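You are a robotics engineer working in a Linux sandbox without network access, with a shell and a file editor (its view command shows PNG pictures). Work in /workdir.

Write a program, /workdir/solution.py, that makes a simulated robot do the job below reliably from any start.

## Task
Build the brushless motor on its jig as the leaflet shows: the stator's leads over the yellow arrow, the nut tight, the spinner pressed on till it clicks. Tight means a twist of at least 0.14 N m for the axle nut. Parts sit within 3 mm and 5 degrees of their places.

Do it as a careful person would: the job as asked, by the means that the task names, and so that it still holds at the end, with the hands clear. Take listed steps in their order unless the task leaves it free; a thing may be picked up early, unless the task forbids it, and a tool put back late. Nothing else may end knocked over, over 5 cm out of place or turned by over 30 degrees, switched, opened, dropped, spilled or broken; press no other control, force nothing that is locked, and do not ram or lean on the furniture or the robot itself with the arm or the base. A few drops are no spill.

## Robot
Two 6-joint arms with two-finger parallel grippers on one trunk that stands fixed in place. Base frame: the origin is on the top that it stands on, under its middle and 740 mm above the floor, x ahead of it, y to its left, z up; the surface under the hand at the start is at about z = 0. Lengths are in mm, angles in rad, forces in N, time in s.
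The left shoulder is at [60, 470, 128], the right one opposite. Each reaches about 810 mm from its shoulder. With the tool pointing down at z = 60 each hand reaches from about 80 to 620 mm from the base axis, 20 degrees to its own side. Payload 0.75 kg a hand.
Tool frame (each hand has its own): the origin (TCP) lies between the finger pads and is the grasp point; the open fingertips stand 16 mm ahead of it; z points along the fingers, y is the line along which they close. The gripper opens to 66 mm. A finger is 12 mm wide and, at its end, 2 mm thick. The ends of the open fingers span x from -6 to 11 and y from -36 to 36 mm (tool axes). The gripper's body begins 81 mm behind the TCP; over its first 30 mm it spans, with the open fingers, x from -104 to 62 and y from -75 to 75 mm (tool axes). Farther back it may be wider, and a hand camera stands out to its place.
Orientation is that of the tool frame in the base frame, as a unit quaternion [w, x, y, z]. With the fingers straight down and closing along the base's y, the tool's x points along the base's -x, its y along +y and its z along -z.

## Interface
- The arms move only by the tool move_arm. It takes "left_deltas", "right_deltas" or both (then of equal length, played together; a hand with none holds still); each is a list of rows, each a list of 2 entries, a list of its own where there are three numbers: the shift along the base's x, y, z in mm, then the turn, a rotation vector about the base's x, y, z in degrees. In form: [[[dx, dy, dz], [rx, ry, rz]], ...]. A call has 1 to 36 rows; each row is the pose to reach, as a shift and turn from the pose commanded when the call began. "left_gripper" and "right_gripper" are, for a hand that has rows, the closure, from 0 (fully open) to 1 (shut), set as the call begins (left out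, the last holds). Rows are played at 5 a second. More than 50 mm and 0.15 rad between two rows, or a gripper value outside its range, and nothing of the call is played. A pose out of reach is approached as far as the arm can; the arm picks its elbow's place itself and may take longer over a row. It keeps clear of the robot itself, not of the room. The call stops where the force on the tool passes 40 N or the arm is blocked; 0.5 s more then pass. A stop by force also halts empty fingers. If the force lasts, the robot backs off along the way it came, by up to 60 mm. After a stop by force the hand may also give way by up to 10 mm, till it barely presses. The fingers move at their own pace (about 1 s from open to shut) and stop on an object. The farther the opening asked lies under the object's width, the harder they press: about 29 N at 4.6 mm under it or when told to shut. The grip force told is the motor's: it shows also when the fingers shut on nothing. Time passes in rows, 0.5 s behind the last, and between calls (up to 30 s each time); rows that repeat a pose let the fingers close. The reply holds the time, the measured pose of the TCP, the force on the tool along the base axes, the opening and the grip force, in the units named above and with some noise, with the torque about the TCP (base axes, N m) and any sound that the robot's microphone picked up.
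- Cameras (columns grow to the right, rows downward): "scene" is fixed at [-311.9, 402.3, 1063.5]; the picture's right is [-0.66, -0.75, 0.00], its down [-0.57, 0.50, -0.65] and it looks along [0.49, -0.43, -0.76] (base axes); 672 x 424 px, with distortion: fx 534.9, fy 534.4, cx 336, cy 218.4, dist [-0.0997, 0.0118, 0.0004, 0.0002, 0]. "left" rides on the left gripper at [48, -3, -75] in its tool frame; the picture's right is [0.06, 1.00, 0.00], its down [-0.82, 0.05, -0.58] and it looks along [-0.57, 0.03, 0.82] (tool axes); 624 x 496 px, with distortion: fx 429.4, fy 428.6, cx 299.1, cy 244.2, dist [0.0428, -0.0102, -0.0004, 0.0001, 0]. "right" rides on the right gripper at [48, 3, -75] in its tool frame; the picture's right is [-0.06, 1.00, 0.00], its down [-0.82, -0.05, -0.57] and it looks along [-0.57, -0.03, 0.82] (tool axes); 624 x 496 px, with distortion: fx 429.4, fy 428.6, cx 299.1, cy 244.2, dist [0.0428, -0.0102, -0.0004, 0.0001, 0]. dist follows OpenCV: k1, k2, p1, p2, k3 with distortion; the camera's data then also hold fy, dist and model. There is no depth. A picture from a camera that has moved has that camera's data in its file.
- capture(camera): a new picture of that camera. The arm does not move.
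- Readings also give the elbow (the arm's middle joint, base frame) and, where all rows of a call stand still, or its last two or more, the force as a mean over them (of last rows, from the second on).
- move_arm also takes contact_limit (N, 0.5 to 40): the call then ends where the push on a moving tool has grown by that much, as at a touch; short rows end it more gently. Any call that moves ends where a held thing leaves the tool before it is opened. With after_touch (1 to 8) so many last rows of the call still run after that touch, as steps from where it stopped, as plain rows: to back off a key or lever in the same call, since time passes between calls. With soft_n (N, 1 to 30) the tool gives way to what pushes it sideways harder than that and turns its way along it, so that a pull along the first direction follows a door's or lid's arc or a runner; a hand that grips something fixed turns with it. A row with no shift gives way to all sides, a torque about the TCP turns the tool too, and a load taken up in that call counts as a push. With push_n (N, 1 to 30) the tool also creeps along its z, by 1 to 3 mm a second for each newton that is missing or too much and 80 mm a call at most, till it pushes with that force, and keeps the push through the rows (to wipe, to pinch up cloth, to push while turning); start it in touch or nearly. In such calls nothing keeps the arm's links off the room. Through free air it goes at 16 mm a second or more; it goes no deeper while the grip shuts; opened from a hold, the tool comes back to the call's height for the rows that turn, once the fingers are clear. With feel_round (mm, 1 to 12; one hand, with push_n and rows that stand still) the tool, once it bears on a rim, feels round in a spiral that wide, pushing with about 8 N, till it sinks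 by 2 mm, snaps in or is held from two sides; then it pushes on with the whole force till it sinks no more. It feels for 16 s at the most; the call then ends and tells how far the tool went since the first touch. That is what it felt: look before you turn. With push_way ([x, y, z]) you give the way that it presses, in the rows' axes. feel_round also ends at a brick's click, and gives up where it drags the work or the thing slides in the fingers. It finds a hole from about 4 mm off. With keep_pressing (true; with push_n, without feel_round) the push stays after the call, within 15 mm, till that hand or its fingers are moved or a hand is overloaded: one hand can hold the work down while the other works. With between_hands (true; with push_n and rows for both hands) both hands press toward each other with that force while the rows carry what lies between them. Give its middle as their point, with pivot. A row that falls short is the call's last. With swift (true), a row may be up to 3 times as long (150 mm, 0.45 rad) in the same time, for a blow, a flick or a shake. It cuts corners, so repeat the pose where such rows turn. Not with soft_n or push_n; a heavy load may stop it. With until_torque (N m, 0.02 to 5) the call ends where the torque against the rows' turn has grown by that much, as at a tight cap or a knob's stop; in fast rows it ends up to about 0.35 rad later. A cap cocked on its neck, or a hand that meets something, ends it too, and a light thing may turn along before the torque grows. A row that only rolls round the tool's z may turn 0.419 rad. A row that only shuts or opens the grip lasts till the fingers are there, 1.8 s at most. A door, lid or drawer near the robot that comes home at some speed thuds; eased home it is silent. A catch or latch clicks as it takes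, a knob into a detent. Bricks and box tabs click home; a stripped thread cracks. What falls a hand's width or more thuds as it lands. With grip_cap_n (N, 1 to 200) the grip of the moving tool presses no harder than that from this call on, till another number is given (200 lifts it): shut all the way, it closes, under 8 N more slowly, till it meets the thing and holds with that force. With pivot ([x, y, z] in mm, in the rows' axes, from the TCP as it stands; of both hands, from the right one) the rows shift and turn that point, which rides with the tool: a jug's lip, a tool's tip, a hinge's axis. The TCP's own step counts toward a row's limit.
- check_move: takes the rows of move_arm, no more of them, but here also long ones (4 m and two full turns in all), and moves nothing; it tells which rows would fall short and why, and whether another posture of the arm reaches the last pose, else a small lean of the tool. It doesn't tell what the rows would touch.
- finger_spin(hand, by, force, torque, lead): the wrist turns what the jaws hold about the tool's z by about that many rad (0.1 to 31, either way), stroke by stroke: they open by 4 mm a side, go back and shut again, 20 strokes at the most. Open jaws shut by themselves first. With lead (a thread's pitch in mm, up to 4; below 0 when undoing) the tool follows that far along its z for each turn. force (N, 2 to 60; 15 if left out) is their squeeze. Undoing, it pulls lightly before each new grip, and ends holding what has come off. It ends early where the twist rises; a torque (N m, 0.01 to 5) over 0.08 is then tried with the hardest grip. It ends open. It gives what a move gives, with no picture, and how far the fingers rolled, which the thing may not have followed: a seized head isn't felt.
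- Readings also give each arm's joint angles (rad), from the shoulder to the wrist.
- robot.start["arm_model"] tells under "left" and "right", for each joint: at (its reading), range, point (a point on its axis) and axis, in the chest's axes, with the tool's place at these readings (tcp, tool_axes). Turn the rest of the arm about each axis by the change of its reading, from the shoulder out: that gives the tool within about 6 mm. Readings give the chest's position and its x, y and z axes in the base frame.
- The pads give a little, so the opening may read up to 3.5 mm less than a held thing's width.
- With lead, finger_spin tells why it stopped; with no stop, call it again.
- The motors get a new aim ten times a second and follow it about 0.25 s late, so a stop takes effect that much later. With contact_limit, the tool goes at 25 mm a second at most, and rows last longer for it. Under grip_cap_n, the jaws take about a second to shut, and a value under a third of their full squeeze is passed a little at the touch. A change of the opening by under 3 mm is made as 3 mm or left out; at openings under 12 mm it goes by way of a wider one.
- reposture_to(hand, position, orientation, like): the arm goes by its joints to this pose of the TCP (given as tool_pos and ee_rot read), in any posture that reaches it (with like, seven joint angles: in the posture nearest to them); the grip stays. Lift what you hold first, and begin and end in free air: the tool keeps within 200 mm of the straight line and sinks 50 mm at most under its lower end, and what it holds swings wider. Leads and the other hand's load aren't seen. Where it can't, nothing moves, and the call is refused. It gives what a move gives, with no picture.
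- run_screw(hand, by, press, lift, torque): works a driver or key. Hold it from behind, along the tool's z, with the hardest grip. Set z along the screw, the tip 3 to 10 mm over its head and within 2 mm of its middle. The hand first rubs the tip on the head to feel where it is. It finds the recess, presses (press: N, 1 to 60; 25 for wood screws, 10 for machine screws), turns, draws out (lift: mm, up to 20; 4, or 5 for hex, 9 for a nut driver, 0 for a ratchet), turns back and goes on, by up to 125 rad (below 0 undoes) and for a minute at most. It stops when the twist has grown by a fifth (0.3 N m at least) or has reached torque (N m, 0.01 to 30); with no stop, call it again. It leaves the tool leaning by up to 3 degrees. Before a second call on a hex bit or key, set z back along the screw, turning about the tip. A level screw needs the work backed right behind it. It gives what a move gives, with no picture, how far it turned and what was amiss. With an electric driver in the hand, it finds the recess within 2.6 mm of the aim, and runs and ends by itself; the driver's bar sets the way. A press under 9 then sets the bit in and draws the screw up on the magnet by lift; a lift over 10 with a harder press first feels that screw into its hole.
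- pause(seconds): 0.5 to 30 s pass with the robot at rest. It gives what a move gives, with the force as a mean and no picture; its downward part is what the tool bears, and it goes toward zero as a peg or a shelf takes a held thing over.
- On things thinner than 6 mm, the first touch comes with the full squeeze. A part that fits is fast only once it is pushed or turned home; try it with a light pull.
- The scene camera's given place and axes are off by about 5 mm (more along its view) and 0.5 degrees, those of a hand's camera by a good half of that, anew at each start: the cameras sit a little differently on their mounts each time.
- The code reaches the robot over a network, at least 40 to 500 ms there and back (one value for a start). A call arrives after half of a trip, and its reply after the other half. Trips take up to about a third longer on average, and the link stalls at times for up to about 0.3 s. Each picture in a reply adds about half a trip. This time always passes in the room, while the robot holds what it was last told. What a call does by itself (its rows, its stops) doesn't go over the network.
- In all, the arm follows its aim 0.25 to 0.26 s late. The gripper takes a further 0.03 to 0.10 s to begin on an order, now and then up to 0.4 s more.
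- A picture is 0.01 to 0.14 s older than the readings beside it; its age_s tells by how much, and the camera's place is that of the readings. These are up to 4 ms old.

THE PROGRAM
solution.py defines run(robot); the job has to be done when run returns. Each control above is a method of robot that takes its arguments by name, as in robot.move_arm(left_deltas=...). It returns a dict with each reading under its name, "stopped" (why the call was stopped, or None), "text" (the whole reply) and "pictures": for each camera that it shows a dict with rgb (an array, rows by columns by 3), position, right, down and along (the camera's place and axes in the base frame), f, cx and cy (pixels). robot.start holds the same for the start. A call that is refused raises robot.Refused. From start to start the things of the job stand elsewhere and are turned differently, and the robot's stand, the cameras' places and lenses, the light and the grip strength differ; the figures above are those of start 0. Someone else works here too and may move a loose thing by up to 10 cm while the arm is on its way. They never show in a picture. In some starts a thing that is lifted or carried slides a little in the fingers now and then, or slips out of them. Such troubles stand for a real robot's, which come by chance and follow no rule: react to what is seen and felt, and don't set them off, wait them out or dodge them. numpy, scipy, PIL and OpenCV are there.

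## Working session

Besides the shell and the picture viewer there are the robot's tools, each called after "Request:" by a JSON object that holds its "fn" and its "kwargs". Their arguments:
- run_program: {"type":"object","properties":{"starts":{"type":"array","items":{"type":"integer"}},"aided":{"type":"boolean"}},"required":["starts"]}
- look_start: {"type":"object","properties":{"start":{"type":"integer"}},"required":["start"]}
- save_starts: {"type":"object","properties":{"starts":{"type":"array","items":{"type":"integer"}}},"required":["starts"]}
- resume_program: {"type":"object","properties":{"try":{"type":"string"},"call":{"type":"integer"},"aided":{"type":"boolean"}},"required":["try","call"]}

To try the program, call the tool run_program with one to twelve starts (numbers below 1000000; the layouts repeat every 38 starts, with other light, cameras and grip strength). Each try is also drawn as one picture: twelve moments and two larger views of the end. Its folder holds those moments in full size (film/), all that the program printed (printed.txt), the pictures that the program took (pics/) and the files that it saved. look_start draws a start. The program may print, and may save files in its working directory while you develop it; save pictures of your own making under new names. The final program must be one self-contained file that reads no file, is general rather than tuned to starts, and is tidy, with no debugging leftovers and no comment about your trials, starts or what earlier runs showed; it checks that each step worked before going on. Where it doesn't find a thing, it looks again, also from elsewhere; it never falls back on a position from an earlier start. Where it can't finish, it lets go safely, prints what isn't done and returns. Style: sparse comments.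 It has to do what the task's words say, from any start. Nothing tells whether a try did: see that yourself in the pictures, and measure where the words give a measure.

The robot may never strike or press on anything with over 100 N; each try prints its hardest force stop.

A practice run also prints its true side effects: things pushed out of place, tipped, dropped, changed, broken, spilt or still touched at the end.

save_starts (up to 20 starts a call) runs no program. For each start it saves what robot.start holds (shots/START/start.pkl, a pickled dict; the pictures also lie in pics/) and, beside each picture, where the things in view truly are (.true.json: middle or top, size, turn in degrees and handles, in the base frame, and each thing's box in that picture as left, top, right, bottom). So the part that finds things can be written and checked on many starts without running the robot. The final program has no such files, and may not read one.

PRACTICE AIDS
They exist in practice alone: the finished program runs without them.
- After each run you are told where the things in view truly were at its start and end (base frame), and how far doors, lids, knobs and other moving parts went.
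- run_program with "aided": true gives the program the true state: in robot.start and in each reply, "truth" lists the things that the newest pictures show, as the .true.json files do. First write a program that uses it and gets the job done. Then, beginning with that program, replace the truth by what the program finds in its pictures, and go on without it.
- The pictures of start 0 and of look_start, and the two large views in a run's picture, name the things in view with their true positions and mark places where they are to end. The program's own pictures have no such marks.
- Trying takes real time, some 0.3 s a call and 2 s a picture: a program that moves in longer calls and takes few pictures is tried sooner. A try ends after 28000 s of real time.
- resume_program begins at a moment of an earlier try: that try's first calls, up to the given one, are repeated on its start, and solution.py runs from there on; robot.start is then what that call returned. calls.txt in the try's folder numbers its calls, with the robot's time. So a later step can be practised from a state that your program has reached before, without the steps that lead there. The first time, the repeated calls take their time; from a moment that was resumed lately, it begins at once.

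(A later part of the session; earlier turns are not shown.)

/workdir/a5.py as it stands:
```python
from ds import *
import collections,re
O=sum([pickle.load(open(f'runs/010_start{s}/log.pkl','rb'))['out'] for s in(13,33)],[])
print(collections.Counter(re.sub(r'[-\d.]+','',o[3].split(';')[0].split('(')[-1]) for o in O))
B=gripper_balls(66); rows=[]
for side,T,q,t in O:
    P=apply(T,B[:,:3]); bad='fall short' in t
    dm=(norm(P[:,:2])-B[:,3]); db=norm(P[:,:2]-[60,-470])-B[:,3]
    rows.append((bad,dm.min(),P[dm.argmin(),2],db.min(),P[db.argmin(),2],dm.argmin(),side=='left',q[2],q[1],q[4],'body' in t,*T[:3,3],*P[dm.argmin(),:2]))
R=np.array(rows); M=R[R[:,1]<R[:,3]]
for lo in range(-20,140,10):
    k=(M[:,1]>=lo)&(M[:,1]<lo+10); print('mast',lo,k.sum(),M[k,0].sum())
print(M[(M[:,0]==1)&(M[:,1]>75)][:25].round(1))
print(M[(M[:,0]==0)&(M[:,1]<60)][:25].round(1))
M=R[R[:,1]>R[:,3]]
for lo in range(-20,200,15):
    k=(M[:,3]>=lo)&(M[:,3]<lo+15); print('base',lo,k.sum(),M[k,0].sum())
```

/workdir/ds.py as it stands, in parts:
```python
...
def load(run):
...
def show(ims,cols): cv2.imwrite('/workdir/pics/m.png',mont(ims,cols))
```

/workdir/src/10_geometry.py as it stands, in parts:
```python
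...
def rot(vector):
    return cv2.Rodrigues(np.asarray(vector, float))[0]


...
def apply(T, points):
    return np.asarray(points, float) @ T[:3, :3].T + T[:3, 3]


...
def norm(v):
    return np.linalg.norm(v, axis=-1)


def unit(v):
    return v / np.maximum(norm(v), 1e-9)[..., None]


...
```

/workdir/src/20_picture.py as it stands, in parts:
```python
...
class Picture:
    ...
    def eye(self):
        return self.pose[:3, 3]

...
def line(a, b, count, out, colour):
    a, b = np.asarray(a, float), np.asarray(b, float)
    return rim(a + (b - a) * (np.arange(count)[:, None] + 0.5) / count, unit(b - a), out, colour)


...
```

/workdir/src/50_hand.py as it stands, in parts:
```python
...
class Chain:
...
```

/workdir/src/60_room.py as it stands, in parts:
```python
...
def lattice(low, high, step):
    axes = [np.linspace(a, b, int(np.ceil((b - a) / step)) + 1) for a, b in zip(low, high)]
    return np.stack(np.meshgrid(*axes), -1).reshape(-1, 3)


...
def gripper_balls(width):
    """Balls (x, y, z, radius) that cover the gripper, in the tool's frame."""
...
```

View /workdir/start0/pics/000_scene.png

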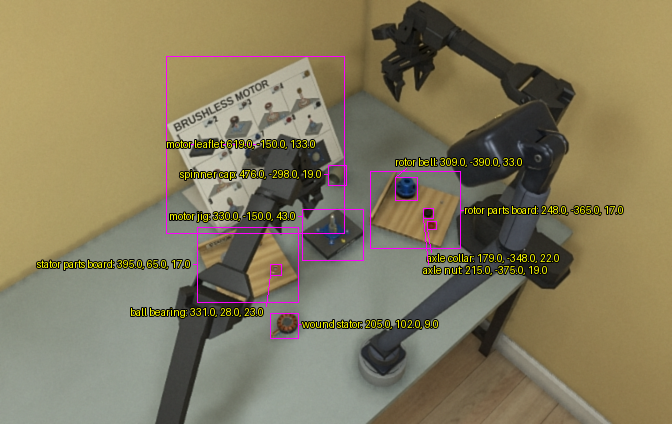

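```bash
cd /workdir && cat ds.py v.py mont.py; ls runs; ls runs/009_start11 | head; tail -30 runs/009_start11/dev.txt | cut -c1-260; python3 a5.py | head -90
```

```text
import glob,pickle
exec(''.join(open(f).read() for f in sorted(glob.glob('/workdir/src/*.py'))))
from mont import mont
np.set_printoptions(suppress=True,precision=2,linewidth=200)
class FR:
    def __init__(s,st): s.start=st
def load(run):
    d=pickle.load(open(f'/workdir/runs/{run}/log.pkl','rb')); H={}
    for side in('left','right'):
        h=Hand(FR(d['start']),side); h.flaws,h.seat=d['flaws'][side][:2]; H[side]=h
    out=[]
    for tag,side,i,q,w in d['pics']:
        p=Picture(d['log'][i][3]['pictures'][side]); p.q=q; p.pose=H[side].camera(q); p.tag=tag; p.side=side; p.width=w; p.hand=H[side]; p.n=i+1; p.run=run
        p.truth=[l[3]['truth'] for l in d['log'][:i+2] if 'truth' in l[3]][-1]; p.truth0=d['start']['truth']; out.append(p)
    return out,H,d
def bgr(p,gain=1): return np.clip(p.rgb[...,::-1]*gain,0,255).astype(np.uint8)
def crop(p,c,r,sc,pts=(),gain=1,label=None):
    M=np.array([[sc,0,sc*(r-c[0])],[0,sc,sc*(r-c[1])]],float)
    im=cv2.warpAffine(bgr(p,gain),M,(int(2*r*sc),)*2,flags=cv2.INTER_CUBIC)
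    for k,P in enumerate(pts):
        for u in np.reshape(P,(-1,2)):
            u=(u-c+r)*sc; cv2.circle(im,(int(round(u[0])),int(round(u[1]))),1,[(0,255,0),(255,0,255),(255,255,0),(0,0,255)][k%4],-1)
    if label: cv2.putText(im,label,(3,14),0,.5,(0,255,255),1)
    return im
def show(ims,cols): cv2.imwrite('/workdir/pics/m.png',mont(ims,cols))
import sys,cv2,numpy as np
from mont import mont
# usage: v.py out cols scale rot180 files...
out,cols,sc,rot=sys.argv[1],int(sys.argv[2]),float(sys.argv[3]),int(sys.argv[4])
ims=[]
for f in sys.argv[5:]:
    crop=None
    if ':' in f:
        f,c=f.split(':');crop=[int(x) for x in c.split(',')]
    i=cv2.imread(f)
    if crop: i=i[crop[1]:crop[3],crop[0]:crop[2]]
    if rot: i=i[::-1,::-1]
    i=cv2.resize(i,None,fx=sc,fy=sc,interpolation=cv2.INTER_CUBIC if sc>1 else cv2.INTER_AREA)
    cv2.putText(i,f.split('/')[-1][:-4],(3,14),0,.5,(0,255,255),1)
    ims.append(i)
cv2.imwrite(out,mont(ims,cols))
import pickle,sys,numpy as np,cv2
def mont(ims,cols):
    h=max(i.shape[0] for i in ims);w=max(i.shape[1] for i in ims)
    rows=(len(ims)+cols-1)//cols
    M=np.zeros((rows*h,cols*w,3),np.uint8)
    for k,i in enumerate(ims):
        M[k//cols*h:k//cols*h+i.shape[0],k%cols*w:k%cols*w+i.shape[1]]=i
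    return M
if __name__=='__main__':
    ims=[]
    for s in range(2,11):
        d=pickle.load(open(f'shots/{s}/start.pkl','rb'))
        ims.append(d['pictures']['scene']['rgb'][...,::-1].copy())
    cv2.imwrite('pics/m.png',mont(ims,3))
002_start1
004_start0
005_start0
005_start14
006_start0
006_start14
007_start1
008_start1
008_start2
008_start7
008_start9
009_start11
009_start13
009_start33
009_start36
010_start13
010_start33
calls.txt
dev.txt
film
film.png
log.pkl
pics
printed.txt
solution.py
[283] miss [-0.9  0.2  5.9 -0.5  2.5  0.1]
[298] hold collar 20.9 32 1.0 [ 0.2 -0.0 -0.1  0.1 -1.0  0.0] truth [-0.3 -0.4  0.9] T1/1
[298] jig 54 0.93 [ 0.3 -0.0 -0.4  0.0  0.1  0.1]
[298] miss [-1.2 -0.8  0.4  0.1 -0.6 -0.2]
[313] hold collar 20.9 31 0.97 [-0.0  0.0  0.0 -0.1  0.2 -0.0] truth [-0.6 -0.6  1.8] T0/1
[313] jig 53 0.93 [ 0.2 -0.2 -0.3  0.0  0.1  0.0]
[313] miss [-0.1 -0.4 -0.8 -0.2  0.3 -0.3]
[314] down 83.0 True [-0.7 -1.4 82.3] [-0.6  0.6  4.1] 20.9 None
[315] down 76.0 True [-0.2 -0.6 72.3] [0.8 0.9 3.0] 20.9 None
[316] down 69 True [-0.0 -0.4 69.5] [3.7 6.3 3.7] 20.9 None
[317] down 66 True [ 0.1 -0.4 69.5] [-1.8 -0.8 11.2] 20.9 None
[318] seated 1.0 [ 0.2 -0.7 69.8  0.8 -0.1 29.9] [-0.1  0.1  0.4  0.8 -0.4  0.0] [-0.8 -0.7  1.8] T1/1 [{'name': 'axle collar', 'centre': [331.0, -150.0, 73.0], 'size': [20.0, 20.0, 10.0], 'yaw': -64.0, 'tilt': 1, 'foot_top_z': [68.0, 79.0]}]
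[321] after 0.98 [-0.6 -0.7 70.5  1.0  0.4 29.9] [{'name': 'axle collar', 'centre': [330.0, -150.0, 73.0], 'size': [20.0, 20.0, 10.0], 'yaw': -64.0, 'tilt': 0, 'foot_top_z': [68.0, 78.0]}]
[321] ===== nut
[324] travel right [ 370.2 -276.9  102.1] 6 True [ 0.9 -1.2  1.5] None
[325] grasps [(np.float64(0.7), 7, 40), (np.float64(1.8), 7, 40), (np.float64(1.9), 7, 40), (np.float64(1.9), 7, 40), (np.float64(2.1), 7, 34), (np.float64(3.3), 7, 34)]
[328] travel right [ 395.1 -256.6   53.0] 3 True [-1.4  0.4 -2.4] None
[329] take nut 35 0.88 [ 0.3 -0.2  0.8  1.6 -3.2 -0.0] truth [-0.2 -0.2 -1.4] T10/0
[331] take nut 26 0.59 [ 1.2  0.2 -1.6 -5.1  3.6  0.0] truth [ 1.6  0.7 -2.7] T5/0
[331] Traceback (most recent call last):
  File "solution.py", line 1104, in run
    try: job(r)
         ~~~^^^
  File "solution.py", line 1083, in job
    held=b.take(R,part,T,G[0][1],G[0][2])
  File "solution.py", line 970, in take
    raise Trouble(f"the {part.name} is not where it was")
<run_path>.Trouble: the nut is not where it was

[331] time 462.91 12.34
Counter({"row : the arm would meet the robot's body": 380, 'every row is in reach': 224, ' is at the shoulder)': 50})
mast -20 2 2.0
mast -10 6 6.0
mast 0 10 10.0
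mast 10 33 33.0
mast 20 31 30.0
mast 30 31 31.0
mast 40 36 36.0
mast 50 33 33.0
mast 60 28 25.0
mast 70 29 25.0
mast 80 28 25.0
mast 90 26 21.0
mast 100 27 19.0
mast 110 33 19.0
mast 120 24 14.0
mast 130 25 14.0
[[   1.    79.   177.4  271.   177.4  210.     0.     2.     0.1    1.     0.   137.9 -111.5   81.6   68.4  -53.8]
 [   1.   105.6  231.9  193.3  161.3  360.     0.     2.3   -0.2    1.1    1.    75.7 -213.5   87.4   43.4 -105. ]
 [   1.   139.5  197.8  281.6  176.7  347.     0.     1.9    0.1    1.1    0.   186.7 -131.1   92.2   84.  -121.2]
 [   1.   129.   187.7  191.9  187.5  219.     0.     2.2   -0.1    1.1    0.   106.6 -185.2   80.9   81.6 -110.1]
 [   1.   122.4  180.5  552.2  159.6  317.     1.     2.1   -0.1    0.8    0.   147.1  136.4   92.1   84.8   99.1]
 [   1.    75.7  142.8  315.8  194.7  326.     0.     1.8    0.2    1.     1.   117.   -59.8   63.3   76.9  -33.1]
 [   1.   166.8  202.1  586.2  209.5  308.     1.     2.1   -0.1    1.2    0.   148.2  190.8  115.9  125.5  121.6]
 [   1.   120.8  147.2  339.7  120.6  347.     1.     0.7    0.9    1.5    0.   210.3  -76.7   34.9  124.   -34.8]
 [   1.   137.2  202.9  299.3  202.9  347.     0.     1.8    0.2    1.3    0.   162.1 -117.6   78.7   82.3 -119.7]
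 [   1.   101.3  194.6  566.5  194.6  317.     1.     2.2   -0.2    1.1    1.    54.3  175.4  107.6   34.   103.9]
 [   1.   123.5  331.8  263.5  203.3  392.     0.     1.9    0.     1.2    1.   179.9 -143.8  133.6  111.8 -130. ]
 [   1.   113.7  154.5  280.1  177.6  212.     0.     1.9    0.1    1.1    0.   147.8 -122.8   69.5  104.2  -62.9]
 [   1.    94.5  237.   453.1  131.1  392.     1.     1.7    0.4    1.1    1.   175.1   66.9   31.9  132.1   53.4]
 [   1.    80.4  200.5  330.8  319.3  308.     0.     1.8    0.1    1.     1.   127.9  -56.8  113.8   56.7  -67.8]
 [   1.    89.5  106.6  419.7  116.   344.     0.     1.3    0.7    1.3    1.   146.2   14.4   28.7   97.5   -0.1]
 [   1.   126.4  170.5  379.6  134.2  377.     1.     1.     0.8    1.7    0.   190.    -6.1   40.5  130.7   31.3]
 [   1.    79.9  135.3  490.   131.   219.     0.     0.6    1.     1.7    1.   163.9   85.1   44.7   74.1   47.4]
 [   1.   136.2  187.8  171.9  129.7  375.     0.     2.4   -0.1    0.9    1.     8.5 -224.4   43.8   70.4 -125.8]
 [   1.   132.1  209.5  181.   271.9  221.     0.     2.1   -0.2    1.2    0.   120.4 -179.9  124.3   78.3 -116.1]
 [   1.    86.4  193.5  428.1  210.3  324.     1.     1.5    0.3    1.3    1.   157.5   31.2  104.3   91.1   24.7]
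 [   1.    87.   250.   207.8  174.6  392.     0.     2.1    0.1    1.2    1.    37.1 -179.6   47.7   51.1 -124.9]
 [   1.   147.9  107.6  566.7  114.8  307.     1.     2.3    0.     0.6    0.   173.1  158.3   26.    87.1  129.4]
 [   1.   107.7  138.6  386.8  138.6  347.     0.     1.5    0.6    1.2    0.   200.8  -29.2   22.2  110.1  -35.5]
 [   1.   114.6  236.1  173.8  179.8  375.     0.     2.3   -0.2    1.3    1.    52.3 -238.2  101.5   52.  -111. ]
 [   1.    91.8  195.3  269.2  195.3  212.     0.     1.9    0.1    1.2    0.   113.9 -129.4  109.7   72.1  -69. ]]
[[  0.   29.7 211.3 332.9 170.4 347.    0.    1.7   0.3   1.1   0.   88.6 -50.3  79.   36.1 -11. ]]
base -20 0 0.0
base -5 6 5.0
base 10 11 7.0
base 25 13 8.0
base 40 23 16.0
base 55 14 6.0
base 70 19 7.0
base 85 21 5.0
base 100 28 3.0
base 115 21 4.0
base 130 16 3.0
base 145 16 4.0
base 160 4 1.0
base 175 2 0.0
base 190 1 0.0
```

```bash
cd /workdir && cat > a6.py <<'E'
from ds import *
import collections,re
O=sum([pickle.load(open(f'runs/010_start{s}/log.pkl','rb'))['out'] for s in(13,33)],[])
c=collections.Counter(re.sub(r'[-\d.]+','#',o[3]) for o in O)
for k,v in c.most_common(14): print(v,k[:700]);print()
E
python3 a6.py
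```

```text
224 every row is in reach

182 right hand would fall short: row # (row #: the arm would meet the robot's body; short by # mm and # rad; no clear posture reaches the last pose from here; it does with the tool turned by [#, #, #] rad about the base axes)

85 right hand would fall short: row # (row #: the arm would meet the robot's body; short by # mm and # rad; no clear posture reaches the last pose from here)

82 left hand would fall short: row # (row #: the arm would meet the robot's body; short by # mm and # rad; no clear posture reaches the last pose from here; it does with the tool turned by [#, #, #] rad about the base axes)

31 left hand would fall short: row # (row #: the arm would meet the robot's body; short by # mm and # rad; no clear posture reaches the last pose from here)

23 right hand would fall short: row # (row #: joint # at its end (# is at the shoulder); short by # mm and # rad; no clear posture reaches the last pose from here; it does with the tool turned by [#, #, #] rad about the base axes)

13 right hand would fall short: row # (row #: joint # at its end (# is at the shoulder); short by # mm and # rad; another posture of the arm reaches the last pose)

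7 left hand would fall short: row # (row #: joint # at its end (# is at the shoulder); short by # mm and # rad; another posture of the arm reaches the last pose)

6 left hand would fall short: row # (row #: joint # at its end (# is at the shoulder); short by # mm and # rad; no clear posture reaches the last pose from here; it does with the tool turned by [#, #, #] rad about the base axes)

1 right hand would fall short: row # (row #: joint # at its end (# is at the shoulder); short by # mm and # rad; no clear posture reaches the last pose from here)
```

```bash
cd /workdir && cat > a6.py <<'E'
from ds import *
import collections,re
O=sum([pickle.load(open(f'runs/010_start{s}/log.pkl','rb'))['out'] for s in(13,33)],[])
print(collections.Counter((o[0],re.search(r'joint (\d)',o[3]).group(1),re.search(r'row (\d)',o[3]).group(1)) for o in O if 'at its end' in o[3]))
print(collections.Counter((o[0],re.search(r'row (\d)',o[3]).group(1)) for o in O if 'body' in o[3]))
st=pickle.load(open(f'runs/010_start13/log.pkl','rb'))['start']
print(st['arm_model']['right'])
for o in O:
    if 'at its end' in o[3]: print(o[0],o[1][:3,3],o[2],o[3][30:140])
E
python3 a6.py | cut -c1-900 | head -40
```

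```text
Counter({('right', '6', '2'): 37, ('left', '6', '2'): 13})
Counter({('right', '2'): 267, ('left', '2'): 113})
{'at': [0.67771, -0.00157, 0.0, 1.47934, 0.00035, 1.6797, 0.67335], 'range': [[-3.05433, 3.05433], [-1.81514, 1.22173], [0.0, 0.0], [0.03491, 3.10669], [-3.05433, 3.05433], [-1.8326, 2.19911], [-3.05433, 3.05433]], 'point': [[60.0, -470.0, -48.0], [60.0, -470.0, 0.0], [60.0, -470.0, 0.0], [106.0, -433.0, 300.1], [261.1, -308.1, 318.7], [338.7, -245.7, 328.0], [337.4, -246.7, 223.3]], 'axis': [[0.0, 0.0, 1.0], [-0.627, 0.779, 0.0], [0.0, 0.0, 0.0], [-0.627, 0.779, 0.0], [0.7756, 0.6243, 0.093], [-0.627, 0.779, 0.0004], [-0.0126, -0.0097, -0.9999]], 'slides': [False, False, False, False, False, False, False], 'tcp': [336.3, -247.6, 128.3], 'tool_axes': [[-0.9999, -0.0035, 0.0118], [-0.0036, 0.9999, -0.0096], [-0.0118, -0.0097, -0.9999]]}
right [ 137.9  -111.49   81.61] [ 1.52  0.09  2.01 -0.37  0.99 -1.65] ow 2 (row 2: joint 6 at its end (1 is at the shoulder); short by 66.0 mm and 1.187 rad; no clear posture reach
right [ 186.68 -131.07   92.21] [ 1.2   0.11  1.9   0.02  1.14 -2.09] ow 2 (row 2: joint 6 at its end (1 is at the shoulder); short by 49.0 mm and 1.047 rad; another posture of the
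right [ 106.6  -185.17   80.86] [ 1.39 -0.08  2.18  0.02  1.07 -2.51] ow 2 (row 2: joint 6 at its end (1 is at the shoulder); short by 32.0 mm and 0.628 rad; no clear posture reach
left [147.06 136.45  92.11] [ 1.34 -0.07  2.15 -0.06  0.84 -2.93] w 2 (row 2: joint 6 at its end (1 is at the shoulder); short by 14.0 mm and 0.227 rad; no clear posture reache
left [148.16 190.78 115.9 ] [ 1.19 -0.1   2.07  0.12  1.24 -2.17] w 2 (row 2: joint 6 at its end (1 is at the shoulder); short by 42.0 mm and 1.012 rad; another posture of the 
left [210.35 -76.69  34.93] [ 1.27  0.93  0.72  0.08  1.53 -2.07] w 2 (row 2: joint 6 at its end (1 is at the shoulder); short by 85.0 mm and 1.065 rad; another posture of the 
right [ 129.97 -634.52   81.83] [-1.47 -0.74  2.74  0.35  0.89  2.19] ow 2 (row 2: joint 6 at its end (1 is at the shoulder); short by 20.0 mm and 0.524 rad; no clear posture reach
right [ 162.13 -117.63   78.7 ] [ 1.19  0.23  1.8   0.19  1.27 -2.35] ow 2 (row 2: joint 6 at its end (1 is at the shoulder); short by 45.0 mm and 0.855 rad; another posture of the
right [ 147.77 -122.85   69.47] [ 1.3   0.15  1.94  0.04  1.09 -2.25] ow 2 (row 2: joint 6 at its end (1 is at the shoulder); short by 48.0 mm and 0.89 rad; another posture of the 
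left [189.99  -6.06  40.54] [ 1.26  0.81  0.97  0.11  1.66 -2.8 ] w 2 (row 2: joint 6 at its end (1 is at the shoulder); short by 31.0 mm and 0.401 rad; another posture of the 
right [  91.13 -235.63  120.37] [ 1.45 -0.34  2.29 -0.02  1.19 -1.9 ] ow 2 (row 2: joint 6 at its end (1 is at the shoulder); short by 46.0 mm and 1.152 rad; no clear posture reach
right [ 120.38 -179.89  124.33] [ 1.38 -0.16  2.11 -0.02  1.16 -2.68] ow 2 (row 2: joint 6 at its end (1 is at the shoulder); short by 24.0 mm and 0.471 rad; no clear posture reach
left [173.1  158.33  26.05] [ 1.38  0.02  2.34 -0.5   0.57 -1.96] w 2 (row 2: joint 6 at its end (1 is at the shoulder); short by 42.0 mm and 0.75 rad; no clear posture reaches
right [200.78 -29.19  22.24] [ 1.22  0.56  1.46  0.11  1.21 -2.31] ow 2 (row 2: joint 6 at its end (1 is at the shoulder); short by 57.0 mm and 0.873 rad; another posture of the
right [ 161.47 -587.84   36.5 ] [-1.05 -0.6   2.8   0.2   0.79  2.26] ow 2 (row 2: joint 6 at its end (1 is at the shoulder); short by 22.0 mm and 0.593 rad; no clear posture reach
right [ 113.94 -129.42  109.7 ] [ 1.37  0.06  1.91  0.07  1.23 -2.2 ] ow 2 (row 2: joint 6 at its end (1 is at the shoulder); short by 49.0 mm and 0.942 rad; no clear posture reach
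right [ 104.33 -100.62   22.96] [ 1.48  0.25  1.97 -0.07  0.91 -1.67] ow 2 (row 2: joint 6 at its end (1 is at the shoulder); short by 79.0 mm and 1.326 rad; no clear posture reach
right [241.09  73.58  74.09] [ 1.26  0.81  0.82 -0.04  1.44 -2.67] ow 2 (row 2: joint 6 at its end (1 is at the shoulder); short by 40.0 mm and 0.506 rad; another posture of the
left [ 163.31 -111.58   88.13] [ 1.47  0.72  0.97 -0.24  1.21 -2.34] w 2 (row 2: joint 6 at its end (1 is at the shoulder); short by 68.0 mm and 0.75 rad; no clear posture reaches
right [ 154.18 -264.62   64.92] [ 1.12 -0.19  2.37  0.03  1.08 -2.94] ow 2 (row 2: joint 6 at its end (1 is at the shoulder); short by 12.0 mm and 0.279 rad; another posture of the
right [189.31  62.    90.2 ] [ 1.37  0.61  1.15 -0.1   1.23 -2.58] ow 2 (row 2: joint 6 at its end (1 is at the shoulder); short by 44.0 mm and 0.541 rad; no clear posture reach
right [256.16  -0.69 134.97] [ 1.24  0.39  1.37 -0.17  1.16 -2.49] ow 2 (row 2: joint 6 at its end (1 is at the shoulder); short by 40.0 mm and 0.593 rad; another posture of the
right [223.88 -66.93 125.84] [ 1.14  0.48  1.25  0.1   1.68 -2.79] ow 2 (row 2: joint 6 at its end (1 is at the shoulder); short by 25.0 mm and 0.419 rad; another posture of the
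right [139.35 -11.25  44.49] [ 1.56  0.46  1.6  -0.44  1.08 -1.47] ow 2 (row 2: joint 6 at its end (1 is at the shoulder); short by 97.0 mm and 1.379 rad; no clear posture reach
right [  95.21 -304.89  130.08] [ 1.62 -0.63  2.47 -0.23  1.29 -1.56] ow 2 (row 2: joint 6 at its end (1 is at the shoulder); short by 41.0 mm and 1.274 rad; no clear posture reach
right [174.73  57.17  24.02] [ 1.34  0.91  0.82  0.04  1.57 -2.89] ow 2 (row 2: joint 6 at its end (1 is at the shoulder); short by 27.0 mm and 0.314 rad; no clear posture reach
left [190.06  -8.25  24.3 ] [ 1.39  0.46  1.67 -0.3   0.76 -2.3 ] w 2 (row 2: joint 6 at its end (1 is at the shoulder); short by 51.0 mm and 0.663 rad; no clear posture reache
right [ 120.84 -170.45   29.75] [ 1.35  0.07  2.2   0.04  0.9  -2.3 ] ow 2 (row 2: joint 6 at its end (1 is at the shoulder); short by 43.0 mm and 0.838 rad; no clear posture reach
right [177.36 -16.63 139.73] [ 1.27  0.53  1.11  0.12  1.68 -2.56] ow 2 (row 2: joint 6 at its end (1 is at the shoulder); short by 41.0 mm and 0.611 rad; another posture of the
right [ 154.45 -321.98  139.98] [ 1.2  -0.65  2.44 -0.18  1.28 -1.92] ow 2 (row 2: joint 6 at its end (1 is at the shoulder); short by 28.0 mm and 1.03 rad; another posture of the 
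right [168.1   24.56 106.57] [ 1.43  0.36  1.52 -0.21  0.97 -2.5 ] ow 2 (row 2: joint 6 at its end (1 is at the shoulder); short by 42.0 mm and 0.541 rad; no clear posture reach
right [210.62  75.59  45.45] [ 1.4   0.72  1.13 -0.29  1.15 -2.02] ow 2 (row 2: joint 6 at its end (1 is at the shoulder); short by 79.0 mm and 0.995 rad; no clear posture reach
left [158.13  63.13  92.56] [ 1.23  0.38  1.53  0.21  1.4  -2.28] w 2 (row 2: joint 6 at its end (1 is at the shoulder); short by 54.0 mm and 0.942 rad; another posture of the 
right [ 132.38 -124.67  130.71] [ 1.33  0.05  1.84  0.07  1.28 -2.03] ow 2 (row 2: joint 6 at its end (1 is at the shoulder); short by 54.0 mm and 1.1 rad; another posture of the a
left [178.36 136.23  38.88] [ 1.21  0.21  1.97  0.03  1.04 -2.78] w 2 (row 2: joint 6 at its end (1 is at the shoulder); short by 24.0 mm and 0.436 rad; another posture of the 
left [127.88  18.26  53.57] [ 1.33  0.58  1.34  0.22  1.44 -2.38] w 2 (row 2: joint 6 at its end (1 is at the shoulder); short by 58.0 mm and 0.838 rad; another posture of the 
right [229.27 -30.11  87.24] [ 1.21  0.44  1.43 -0.02  1.26 -2.21] ow 2 (row 2: joint 6 at its end (1 is at the shoulder); short by 56.0 mm and 0.908 rad; another posture of the
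```

```bash
cd /workdir && cat > a7.py <<'E'
from ds import *
import collections,re
rows=[]
for s in (13,33):
    d=pickle.load(open(f'runs/010_start{s}/log.pkl','rb'))
    C={side:Chain(d['start'],side) for side in('left','right')}
    for side,T,q,t in d['out']:
        if 'at its end' in t: continue
        c=C[side]; R,tt,pts=np.eye(3),np.zeros(3),[]
        for axis,point,turn in zip(c.axes,c.points,q-c.rest):
            pts.append(R@point+tt); R=R@rot(axis*turn); tt=pts[-1]-R@point
        m=re.search(r'short by ([\d.]+) mm',t)
        rows.append((side,T,q,np.array(pts),'body' in t,float(m.group(1)) if m else 0))
pickle.dump(rows,open('probe.pkl','wb'))
M=[r for r in rows if norm(r[1][:2,3])<norm(r[1][:2,3]-[60,-470])*1.0]
bad=np.array([r[4] for r in M]); print(len(M),bad.sum())
# single tool-frame points: best threshold on distance to the mast axis
def best(dd):
    o=np.argsort(dd); b=bad[o]; err=np.cumsum(~b)+(b.sum()-np.cumsum(b)); k=err.argmin(); return err[k],dd[o][k]
Ts=np.array([r[1] for r in M])
res=[]
for p in lattice((-120,-0,-250),(80,0,20),10):
    P=Ts[:,:3,:3]@p+Ts[:,:3,3]
    res.append((*best(norm(P[:,:2])),*p))
res.sort(); print(np.array(res[:8]))
W=np.array([r[3] for r in M])
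for j in range(6): print(j,best(norm(W[:,j,:2])))
import itertools
ok=[(norm(r[1][:2,3]),*r[1][:3,3],*r[1][:3,2],*r[1][:3,0],r[0]=='left') for r in M if not r[4]]
ok.sort(); print(np.array(ok[:25]).round(1))
no=[(norm(r[1][:2,3]),*r[1][:3,3],*r[1][:3,2],*r[1][:3,0],r[0]=='left') for r in M if r[4]]
no.sort(); print(np.array(no[-25:]).round(1))
E
python3 a7.py
```

```text
416 318
[[  56.    201.92  -20.      0.   -220.  ]
 [  58.    201.14  -20.      0.   -210.  ]
 [  59.    188.58  -10.      0.   -200.  ]
 [  59.    191.44  -10.      0.   -190.  ]
 [  59.    192.25  -20.      0.   -190.  ]
 [  59.    193.38  -10.      0.   -180.  ]
 [  59.    194.22  -20.      0.   -200.  ]
 [  59.    196.19  -10.      0.   -170.  ]]
0 (np.int64(97), np.float64(473.9135047664289))
1 (np.int64(97), np.float64(473.9135047664289))
2 (np.int64(97), np.float64(516.1719420252679))
3 (np.int64(98), np.float64(340.45044551965043))
4 (np.int64(61), np.float64(183.4863239358019))
5 (np.int64(65), np.float64(191.17291093190894))
[[ 101.9   88.6  -50.3   79.    -0.3    0.1   -0.9    0.9   -0.2   -0.3    0. ]
 [ 116.1  114.9  -16.8  103.2   -0.3   -0.1   -1.    -0.9   -0.4    0.3    0. ]
 [ 132.   120.4  -54.   112.2   -0.1    0.4   -0.9   -0.2    0.9    0.4    0. ]
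 [ 134.3  107.8   80.   139.4   -0.3    0.    -0.9   -0.9    0.     0.3    1. ]
 [ 136.9  136.7   -6.1  105.5   -0.2    0.2   -1.    -0.7    0.6    0.3    0. ]
 [ 137.2  120.4  -65.8   79.4   -0.1    0.3   -1.     0.4   -0.9   -0.3    0. ]
 [ 140.2  138.4  -22.8  110.5   -0.3   -0.2   -0.9   -0.8   -0.6    0.3    1. ]
 [ 142.3  132.8   51.    84.2   -0.3   -0.1   -1.    -0.9   -0.4    0.3    0. ]
 [ 150.2  149.5   13.9   96.3   -0.2   -0.2   -1.    -0.7   -0.6    0.2    0. ]
 [ 150.5  137.4  -61.5   51.6   -0.4    0.1   -0.9   -0.9    0.1    0.4    0. ]
 [ 153.3  116.7   99.4   57.5   -0.2   -0.1   -1.     0.9    0.2   -0.2    1. ]
 [ 161.8  127.6  -99.5  132.8   -0.2    0.1   -1.    -0.9    0.5    0.3    0. ]
 [ 162.3  144.3   74.3  112.2   -0.2   -0.    -1.    -1.    -0.     0.2    1. ]
 [ 163.9  163.    17.5  117.3   -0.3    0.1   -0.9    0.9   -0.2   -0.4    0. ]
 [ 166.5  144.5  -82.7   78.7   -0.1    0.4   -0.9   -0.2    0.9    0.4    0. ]
 [ 176.3  174.2  -27.3  129.8    0.     0.    -1.     0.5    0.9    0.     1. ]
 [ 180.7  114.1  140.1   22.4   -0.1   -0.1   -1.     0.7    0.6   -0.2    1. ]
 [ 183.3  146.9  109.6  112.2   -0.3   -0.2   -0.9    0.8    0.5   -0.3    1. ]
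 [ 183.5  180.4   33.6  138.1   -0.1    0.2   -1.    -0.6    0.7    0.2    0. ]
 [ 183.5  143.4 -114.6  128.    -0.     0.    -1.    -0.7    0.7    0.     0. ]
 [ 184.3  170.3   70.5  100.1   -0.2    0.2   -1.     0.6   -0.7   -0.3    0. ]
 [ 185.5  177.6  -53.7   46.9    0.    -0.1   -1.    -0.6    0.8   -0.1    0. ]
 [ 186.    76.4 -169.6  102.3   -0.3    0.1   -0.9   -0.9    0.3    0.3    0. ]
 [ 186.2  185.6  -15.3  110.9    0.1    0.1   -1.    -0.7   -0.7   -0.2    0. ]
 [ 187.   126.3  137.9   72.3   -0.1    0.1   -1.    -0.7    0.7    0.1    1. ]]
[[ 217.8  136.3 -169.9  101.3    0.1    0.1   -1.    -0.7   -0.7   -0.2    0. ]
 [ 219.   209.1   65.1   92.7    0.3    0.2   -0.9   -0.7   -0.6   -0.4    0. ]
 [ 220.1  115.   187.6  137.3    0.     0.    -1.     1.     0.3    0.     1. ]
 [ 221.7  174.   137.4   26.1    0.     0.3   -0.9   -0.1   -0.9   -0.4    0. ]
 [ 221.9   63.2 -212.7   44.1   -0.1   -0.1   -1.     0.5    0.8   -0.1    0. ]
 [ 222.8   46.9 -217.8   54.4   -0.1    0.3   -1.    -0.2    0.9    0.3    0. ]
 [ 224.6    8.5 -224.4   43.8   -0.1   -0.1   -1.    -0.7   -0.7    0.1    0. ]
 [ 226.2  163.2 -156.5   71.     0.3   -0.1   -1.    -0.9    0.3   -0.3    0. ]
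 [ 226.5   75.7 -213.5   87.4    0.    -0.1   -1.     0.3   -1.     0.1    0. ]
 [ 226.6  121.2 -191.5  136.     0.2   -0.    -1.    -1.     0.3   -0.2    0. ]
 [ 227.3   57.5  219.9  116.1   -0.    -0.    -1.     0.3    1.    -0.     1. ]
 [ 227.3   29.1  225.5  103.5    0.2   -0.1   -1.    -0.9    0.4   -0.2    1. ]
 [ 228.5   66.3 -218.6   41.1   -0.     0.2   -1.    -0.2    1.     0.2    0. ]
 [ 229.1  112.   199.8   76.     0.     0.    -1.     0.8    0.5    0.     1. ]
 [ 230.3  179.9 -143.8  133.6    0.3   -0.1   -0.9   -0.9    0.2   -0.3    0. ]
 [ 231.1   50.9  225.4   33.    -0.1    0.3   -0.9   -0.4    0.9    0.3    1. ]
 [ 234.2   51.1  228.5  127.9    0.4    0.1   -0.9   -0.9   -0.3   -0.4    1. ]
 [ 236.8   98.4 -215.4   82.2   -0.1    0.1   -1.    -0.6    0.8    0.1    0. ]
 [ 241.1   70.3  230.7   88.5   -0.1    0.    -1.     0.9   -0.5   -0.1    1. ]
 [ 245.    85.1  229.7  131.4   -0.1    0.    -1.    -1.     0.1    0.1    1. ]
 [ 246.6   11.6  246.4  102.9    0.1   -0.    -1.     0.9   -0.3    0.1    1. ]
 [ 248.4    0.6  248.4   39.9   -0.    -0.2   -1.     0.     1.    -0.2    1. ]
 [ 250.1   49.1  245.2   92.7    0.2    0.1   -1.    -0.9   -0.5   -0.2    1. ]
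 [ 251.1   37.9  248.2   82.6    0.1    0.3   -1.     0.3    0.9    0.3    1. ]
 [ 256.1  154.1 -204.5   52.3    0.3   -0.2   -0.9    0.8   -0.4    0.4    0. ]]
```

```bash
cd /workdir && cat > a8.py <<'E'
from ds import *
rows=pickle.load(open('probe.pkl','rb'))
ims=[]
for name,f in [('wrist',lambda r:r[3][4]),('flange',lambda r:r[3][5]),('tcp',lambda r:r[1][:3,3])]:
    im=np.full((1000,480,3),255,np.uint8)
    u=lambda p:(int(p[0]+100),int(320-p[1]))
    for g in range(-700,400,50):
        cv2.line(im,u((g,-700)),u((g,400)),(225,225,225) if g else (0,0,0)); cv2.line(im,u((-200,g)),u((500,g)),(225,225,225) if g else (0,0,0))
    for r in rows: cv2.circle(im,u(f(r)),3,(0,0,255) if r[4] else (0,160,0),-1 if r[0]=='right' else 1)
    cv2.putText(im,name,(3,14),0,.5,(0,0,0),1); ims.append(im)
show(ims,3)
E
python3 a8.py
```

```text
(no output)
```

View /workdir/pics/m.png

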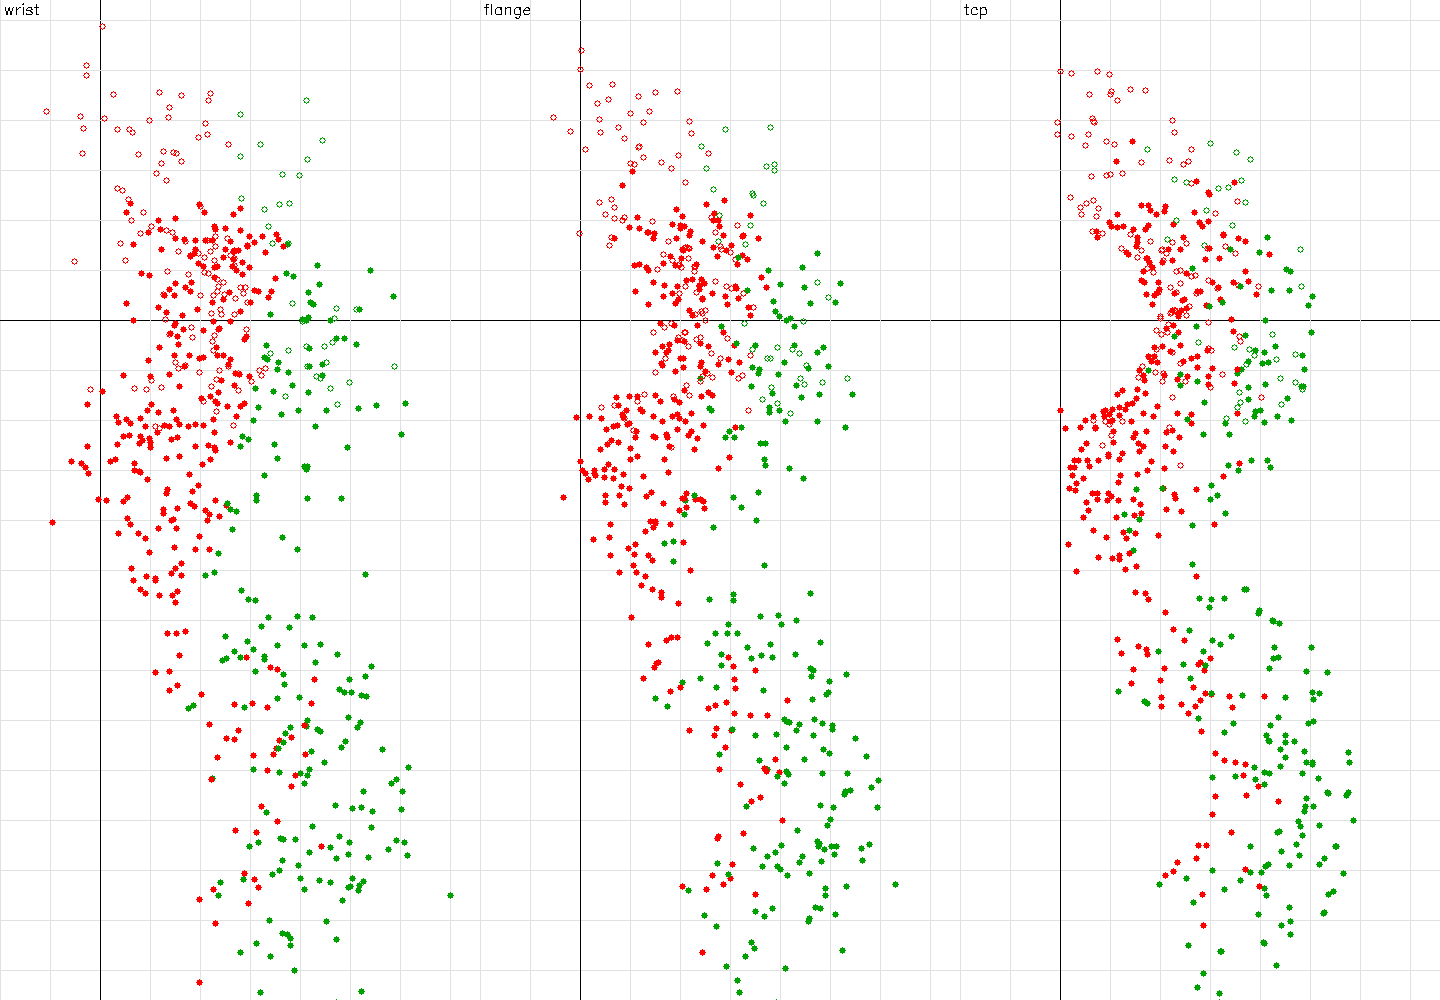

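```bash
cd /workdir && cat > a9.py <<'E'
from ds import *
rows=pickle.load(open('probe.pkl','rb'))
for side in('right','left'):
    R=[r for r in rows if r[0]==side]
    for lo in np.arange(1.1,1.5,.02):
        k=[r[4] for r in R if lo<=r[2][0]<lo+.02]; print(side,round(lo,2),len(k),sum(k))
print('failures with small yaw')
B=gripper_balls(66); out=[]
for side,T,q,pts,bad,short in rows:
    if q[0]<1.31:
        P=apply(T,B[:,:3]); sh=np.array([60,-470 if side=='right' else 470,128])
        d=norm(P[:,:2]-sh[:2])-B[:,3]; k=d.argmin()
        u=unit(pts[3]-sh); s=np.clip((P-sh)@u,0,300); d2=norm(P-sh-s[:,None]*u)-B[:,3]
        dm=norm(P[:,:2])-B[:,3]
        out.append((bad,d[k],P[k,2],*B[k,:3],d2.min(),dm.min(),*q,short,norm(T[:2,3]-sh[:2])))
out=np.array(out); o=out[np.argsort(out[:,1])]
print(o[o[:,0]==1].round(1)); print(o[o[:,0]==0][:30].round(1))
E
python3 a9.py
```

```text
right 1.1 4 0
right 1.12 3 0
right 1.14 5 0
right 1.16 4 1
right 1.18 6 0
right 1.2 2 0
right 1.22 5 0
right 1.24 7 0
right 1.26 8 0
right 1.28 5 0
right 1.3 3 0
right 1.32 11 0
right 1.34 14 9
right 1.36 7 7
right 1.38 13 13
right 1.4 17 17
right 1.42 19 19
right 1.44 15 15
right 1.46 19 19
right 1.48 10 10
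left 1.1 0 0
left 1.12 1 0
left 1.14 1 0
left 1.16 2 0
left 1.18 0 0
left 1.2 4 0
left 1.22 2 0
left 1.24 5 0
left 1.26 5 0
left 1.28 7 0
left 1.3 1 0
left 1.32 1 0
left 1.34 4 1
left 1.36 6 6
left 1.38 10 10
left 1.4 5 5
left 1.42 13 13
left 1.44 10 10
left 1.46 8 8
left 1.48 5 5
failures with small yaw
[[   1.    -0.3  155.2  -82.2    0.  -103.     3.7  390.2    0.2   -1.1    2.8    0.     1.2    3.    28.   108.2]
 [   1.    -0.2  176.3 -103.    24.  -127.5   -1.3  322.8    0.9   -0.9    2.8   -0.1    1.1   -2.9   14.   129.1]
 [   1.     2.   203.8 -103.   -24.  -152.     1.2  336.     0.7   -0.8    2.7    0.     1.     2.9    6.   143.4]
 [   1.     5.8  165.    29.    72.  -108.     4.9  319.9    0.5   -1.     2.8    0.3    1.3   -1.4   50.    93.3]
 [   1.    10.6  176.9   -5.   -72.   -84.     8.4  450.1   -0.2   -0.8    2.7   -0.3    1.5    2.1   31.    92.8]
 [   1.    12.4  179.5   29.   -72.  -108.    13.8  376.6    0.6   -0.9    2.8   -0.1    1.2    1.2   33.   102. ]
 [   1.    17.   129.5   29.    72.   -84.    16.   392.9    0.2   -0.7    2.8   -0.1    1.1   -0.9   73.    95.2]
 [   1.    17.6  175.2   -5.   -72.  -108.    15.8  357.1    0.4   -0.8    2.8    0.3    1.3    1.3   38.   105.3]
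 [   1.    23.2  110.9   29.   -72.   -84.    22.2  356.4    0.3   -0.5    2.8    0.3    1.     0.8   91.   102.8]
 [   1.    23.9  172.9   60.   -12.   -93.    27.1  353.4    0.7   -0.9    2.7   -0.     1.3    0.2   18.   100. ]
 [   1.    26.4  148.2 -103.   -24.  -103.     1.2  400.4    0.2   -0.5    2.7   -0.     1.     2.9   32.   127.9]
 [   1.    28.4  162.3   48.8  -55.2  -58.    24.9  502.2   -1.2   -0.8    2.6    0.1    1.4    0.6   13.    96.7]
 [   1.    29.6  173.7  -22.    72.  -108.    30.9  419.6   -0.5   -0.9    2.8   -0.1    1.2   -2.2   42.    95.9]
 [   1.    30.4   95.    48.8   55.2  -58.    43.4  426.9    0.    -0.5    2.8   -0.2    1.1   -0.5   65.    95.9]
 [   1.    33.6  137.2  -22.   -72.   -84.    28.8  340.3    0.8   -0.7    2.8   -0.     1.1    2.1   63.   112.9]
 [   1.    37.   168.  -103.    24.  -103.    22.8  459.2   -0.8   -0.5    2.7    0.1    1.1   -2.7   74.   102.8]
 [   1.    38.1  253.9 -103.   -24.  -152.    24.8  487.8   -0.8   -0.7    2.7   -0.1    1.3    2.6   27.    97.6]
 [   1.    40.8  125.9   -5.   -72.  -108.    39.3  433.2   -0.3   -0.5    2.8    0.3    0.9    1.2   57.   124.2]
 [   1.    43.3  171.3  -22.    72.   -84.    32.8  327.5    0.7   -0.7    2.7    0.1    1.2   -2.1   16.   120.5]
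 [   1.    45.   162.4 -103.    24.  -103.    16.   310.9    0.8   -0.4    2.7    0.1    1.1   -2.8   62.   126.3]
 [   1.    45.   147.6   60.    12.   -93.    43.4  267.8    1.2   -0.8    2.8    0.     1.1   -0.5   30.   116.6]
 [   1.    45.9  154.   -22.    72.   -84.    35.7  483.    -1.2   -0.6    2.7    0.2    1.3   -2.5   45.   102.9]
 [   1.    46.   172.8  -22.   -72.  -108.    41.3  498.9   -1.1   -0.8    2.7    0.4    1.1    1.6    5.   148.1]
 [   1.    46.1  164.5   60.    12.   -93.    43.8  452.9   -0.4   -0.8    2.7    0.     1.2   -0.4   15.   119.1]
 [   1.    47.3  184.6  -22.    72.  -108.    40.   366.     0.3   -0.7    2.7   -0.2    1.1   -1.9   10.   138.1]
 [   1.    51.4  131.3   29.   -72.  -108.    40.3  514.3   -0.8   -0.6    2.8   -0.1    0.8    1.    53.   133.2]
 [   1.    51.8  135.8  -22.    72.   -96.    41.6  323.7    0.4   -0.5    2.8    0.3    1.    -2.1   58.   132. ]
 [   1.    54.   157.8   29.   -72.  -108.    45.   405.6    0.4   -0.6    2.7   -0.4    1.     1.6    6.   158.6]
 [   1.    54.8  229.5 -103.    24.  -152.    37.7  381.8    0.1   -0.6    2.7    0.1    1.2   -2.5   37.   118.4]
 [   1.    55.2  145.4   29.    72.  -108.    44.1  290.7    0.7   -0.6    2.7    0.3    1.    -1.6   37.   146.3]
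 [   1.    63.    99.6   48.8  -55.2  -58.    46.4  465.7   -0.3   -0.3    2.7    0.2    1.1    0.5   44.   126.4]
 [   1.    67.7  123.   -22.    72.   -84.    45.6  337.     0.4   -0.4    2.7    0.2    1.    -2.3   43.   139.7]
 [   1.    69.8  125.6   29.    72.  -108.    41.9  520.5   -0.9   -0.5    2.8    0.4    0.8   -1.5   25.   169.4]
 [   1.    74.9  171.1  -22.    72.   -84.    48.8  297.1    0.8   -0.5    2.6    0.1    1.2   -2.3    7.   147.8]
 [   1.    75.8  128.2  -22.    72.  -108.    43.3  283.2    1.    -0.4    2.7   -0.     0.8   -1.9   33.   159.7]
 [   1.    85.4  116.8  -22.    72.   -84.    47.   310.9    0.6   -0.3    2.6    0.3    1.    -2.5   38.   151.4]
 [   1.    88.2  124.9   29.   -72.   -84.    45.7  363.4    0.5   -0.4    2.6    0.1    0.9    1.2   11.   172. ]
 [   1.    89.   143.7   29.   -72.   -84.    48.2  561.2   -1.4   -0.3    2.6    0.3    1.1    0.7   41.   159.4]]
[[   0.     2.2  297.3    0.     0.  -210.    32.1  372.9    0.2   -1.1    2.8    0.2    1.2   -0.6    0.   119. ]
 [   0.    10.6  212.3  -22.   -72.   -96.    13.9  301.2    1.2   -0.9    2.6    0.2    1.5    1.6    0.    98.9]
 [   0.    11.9  282.  -103.   -24.  -152.    -0.6  406.2    0.1   -0.8    2.5    0.     1.4    3.     0.   136.7]
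 [   0.    18.7  244.2 -103.    24.  -152.    11.2  454.9   -0.5   -0.8    2.6   -0.1    1.1   -2.8    0.   174.7]
 [   0.    20.5  173.9   48.8   55.2  -58.    22.7  283.7    1.2   -1.     2.6    0.     1.4   -0.7    0.    90.4]
 [   0.    25.4  213.2   29.   -72.   -84.    12.1  440.1   -0.4   -0.7    2.6    0.2    1.6    0.7    0.    93.8]
 [   0.    25.9  213.8   12.   -72.  -108.    22.3  477.8   -0.6   -0.9    2.6   -0.2    1.4    1.7    0.   110.9]
 [   0.    31.4  227.9  -22.   -72.  -108.    32.5  361.9    0.2   -0.9    2.6    0.4    1.4    1.7    0.   133.3]
 [   0.    36.8  168.4   48.8   55.2  -58.    32.1  498.6   -1.1   -0.8    2.6   -0.1    1.4   -0.5    0.   102.8]
 [   0.    37.1  192.8   29.    72.   -84.    23.1  364.7    0.4   -0.7    2.6   -0.1    1.4   -0.9    0.   116.2]
 [   0.    40.7  215.6   29.    72.  -108.    32.1  274.3    0.8   -0.8    2.6    0.4    1.3   -1.6    0.   144.1]
 [   0.    42.6  232.6   -5.    72.  -108.    30.6  493.4   -0.8   -0.8    2.6    0.1    1.4   -1.6    0.   122.6]
 [   0.    44.7  183.5   60.   -12.   -70.    30.4  294.6    1.1   -0.7    2.6    0.1    1.5    0.3    0.    91.8]
 [   0.    44.8  217.7  -22.   -72.  -108.    32.1  379.5    0.3   -0.8    2.6    0.1    1.3    1.7    0.   131.4]
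 [   0.    45.5  194.3   48.8   55.2  -58.    25.2  265.8    1.1   -0.6    2.5   -0.2    1.5   -0.5    0.   105.8]
 [   0.    48.3  227.5   29.   -72.  -108.    44.6  468.6   -0.2   -0.9    2.6   -0.3    1.3    1.2    0.   151.2]
 [   0.    51.   213.3 -103.    24.  -103.     6.8  514.4   -1.1   -0.5    2.5    0.1    1.3   -2.8    0.   134.4]
 [   0.    58.8  179.1 -103.   -24.  -152.    34.9  394.6    0.3   -0.5    2.7    0.1    0.7    2.7    0.   205. ]
 [   0.    59.9  319.5    0.     0.  -210.    47.3  524.4   -1.    -0.8    2.6   -0.2    1.1    0.5    0.   169.7]
 [   0.    61.2  195.4   48.8   55.2  -58.    46.   415.4    0.1   -0.7    2.5   -0.     1.4   -0.8    0.   135.9]
 [   0.    63.7  240.1  -22.   -72.  -108.    39.7  435.4    0.    -0.7    2.5   -0.     1.4    1.7    0.   145. ]
 [   0.    65.6  179.7  -22.   -72.  -108.    47.2  480.9   -0.6   -0.6    2.7    0.3    1.1    1.6    0.   162.6]
 [   0.    66.5  159.8 -103.   -24.  -152.    42.   474.7   -0.3   -0.5    2.7    0.2    0.7    2.2    0.   181.3]
 [   0.    68.2  187.8  -22.    72.  -108.    47.7  350.5    0.4   -0.6    2.6   -0.3    1.1   -1.7    0.   162. ]
 [   0.    69.9  225.9  -22.    72.  -108.    49.2  447.2   -0.4   -0.7    2.5   -0.2    1.2   -2.1    0.   154.6]
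 [   0.    70.8  232.1  -22.   -72.  -108.    49.3  476.7   -0.5   -0.7    2.5    0.2    1.3    1.9    0.   164.3]
 [   0.    71.   204.7 -103.    24.  -152.    46.1  471.2   -0.5   -0.5    2.7   -0.     1.    -2.4    0.   163.7]
 [   0.    76.   174.    48.8  -55.2  -58.    50.   509.1   -0.6   -0.5    2.5    0.1    1.4    0.6    0.   142.2]
 [   0.    76.1  216.7   29.   -72.  -108.    48.7  366.6    0.7   -0.7    2.5   -0.4    1.2    1.4    0.   180.8]
 [   0.    76.8  182.8  -22.   -72.   -84.    45.5  376.8    0.6   -0.5    2.5   -0.2    1.2    2.     0.   156.4]]
```

```bash
cd /workdir && cat > a10.py <<'E'
from ds import *
rows=[r for r in pickle.load(open('probe.pkl','rb')) if r[2][0]<1.33 and r[0]=='right']
bad=np.array([r[4] for r in rows]); Ts=np.array([r[1] for r in rows])
def best(dd):
    o=np.argsort(dd); b=bad[o]; err=np.cumsum(~b)+(b.sum()-np.cumsum(b)); k=err.argmin(); return err[k],dd[o][k],dd[bad].max()
res=[]
for x in(-10,0,10):
 for a in range(0,220,10):
  for h in range(0,200,10):
    P=Ts[:,:3,:3]@[x,0,-a]+Ts[:,:3,3]-[60,-470,0]; P[:,2]=np.maximum(P[:,2]-h,0)
    res.append((*best(norm(P)),x,a,h))
res.sort(); print(len(bad),bad.sum()); print(np.array(res[:8]))
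E
python3 a10.py
```

```text
218 38
[[  4.   177.56 197.93   0.    90.    50.  ]
 [  4.   183.52 204.32   0.    90.    40.  ]
 [  5.   168.04 189.05 -10.    60.    30.  ]
 [  5.   168.33 188.7  -10.    50.    20.  ]
 [  5.   169.3  192.45   0.   100.    70.  ]
 [  5.   169.5  193.2    0.   110.    80.  ]
 [  5.   169.71 194.71   0.   120.    90.  ]
 [  5.   169.78 191.86   0.    90.    60.  ]]
```

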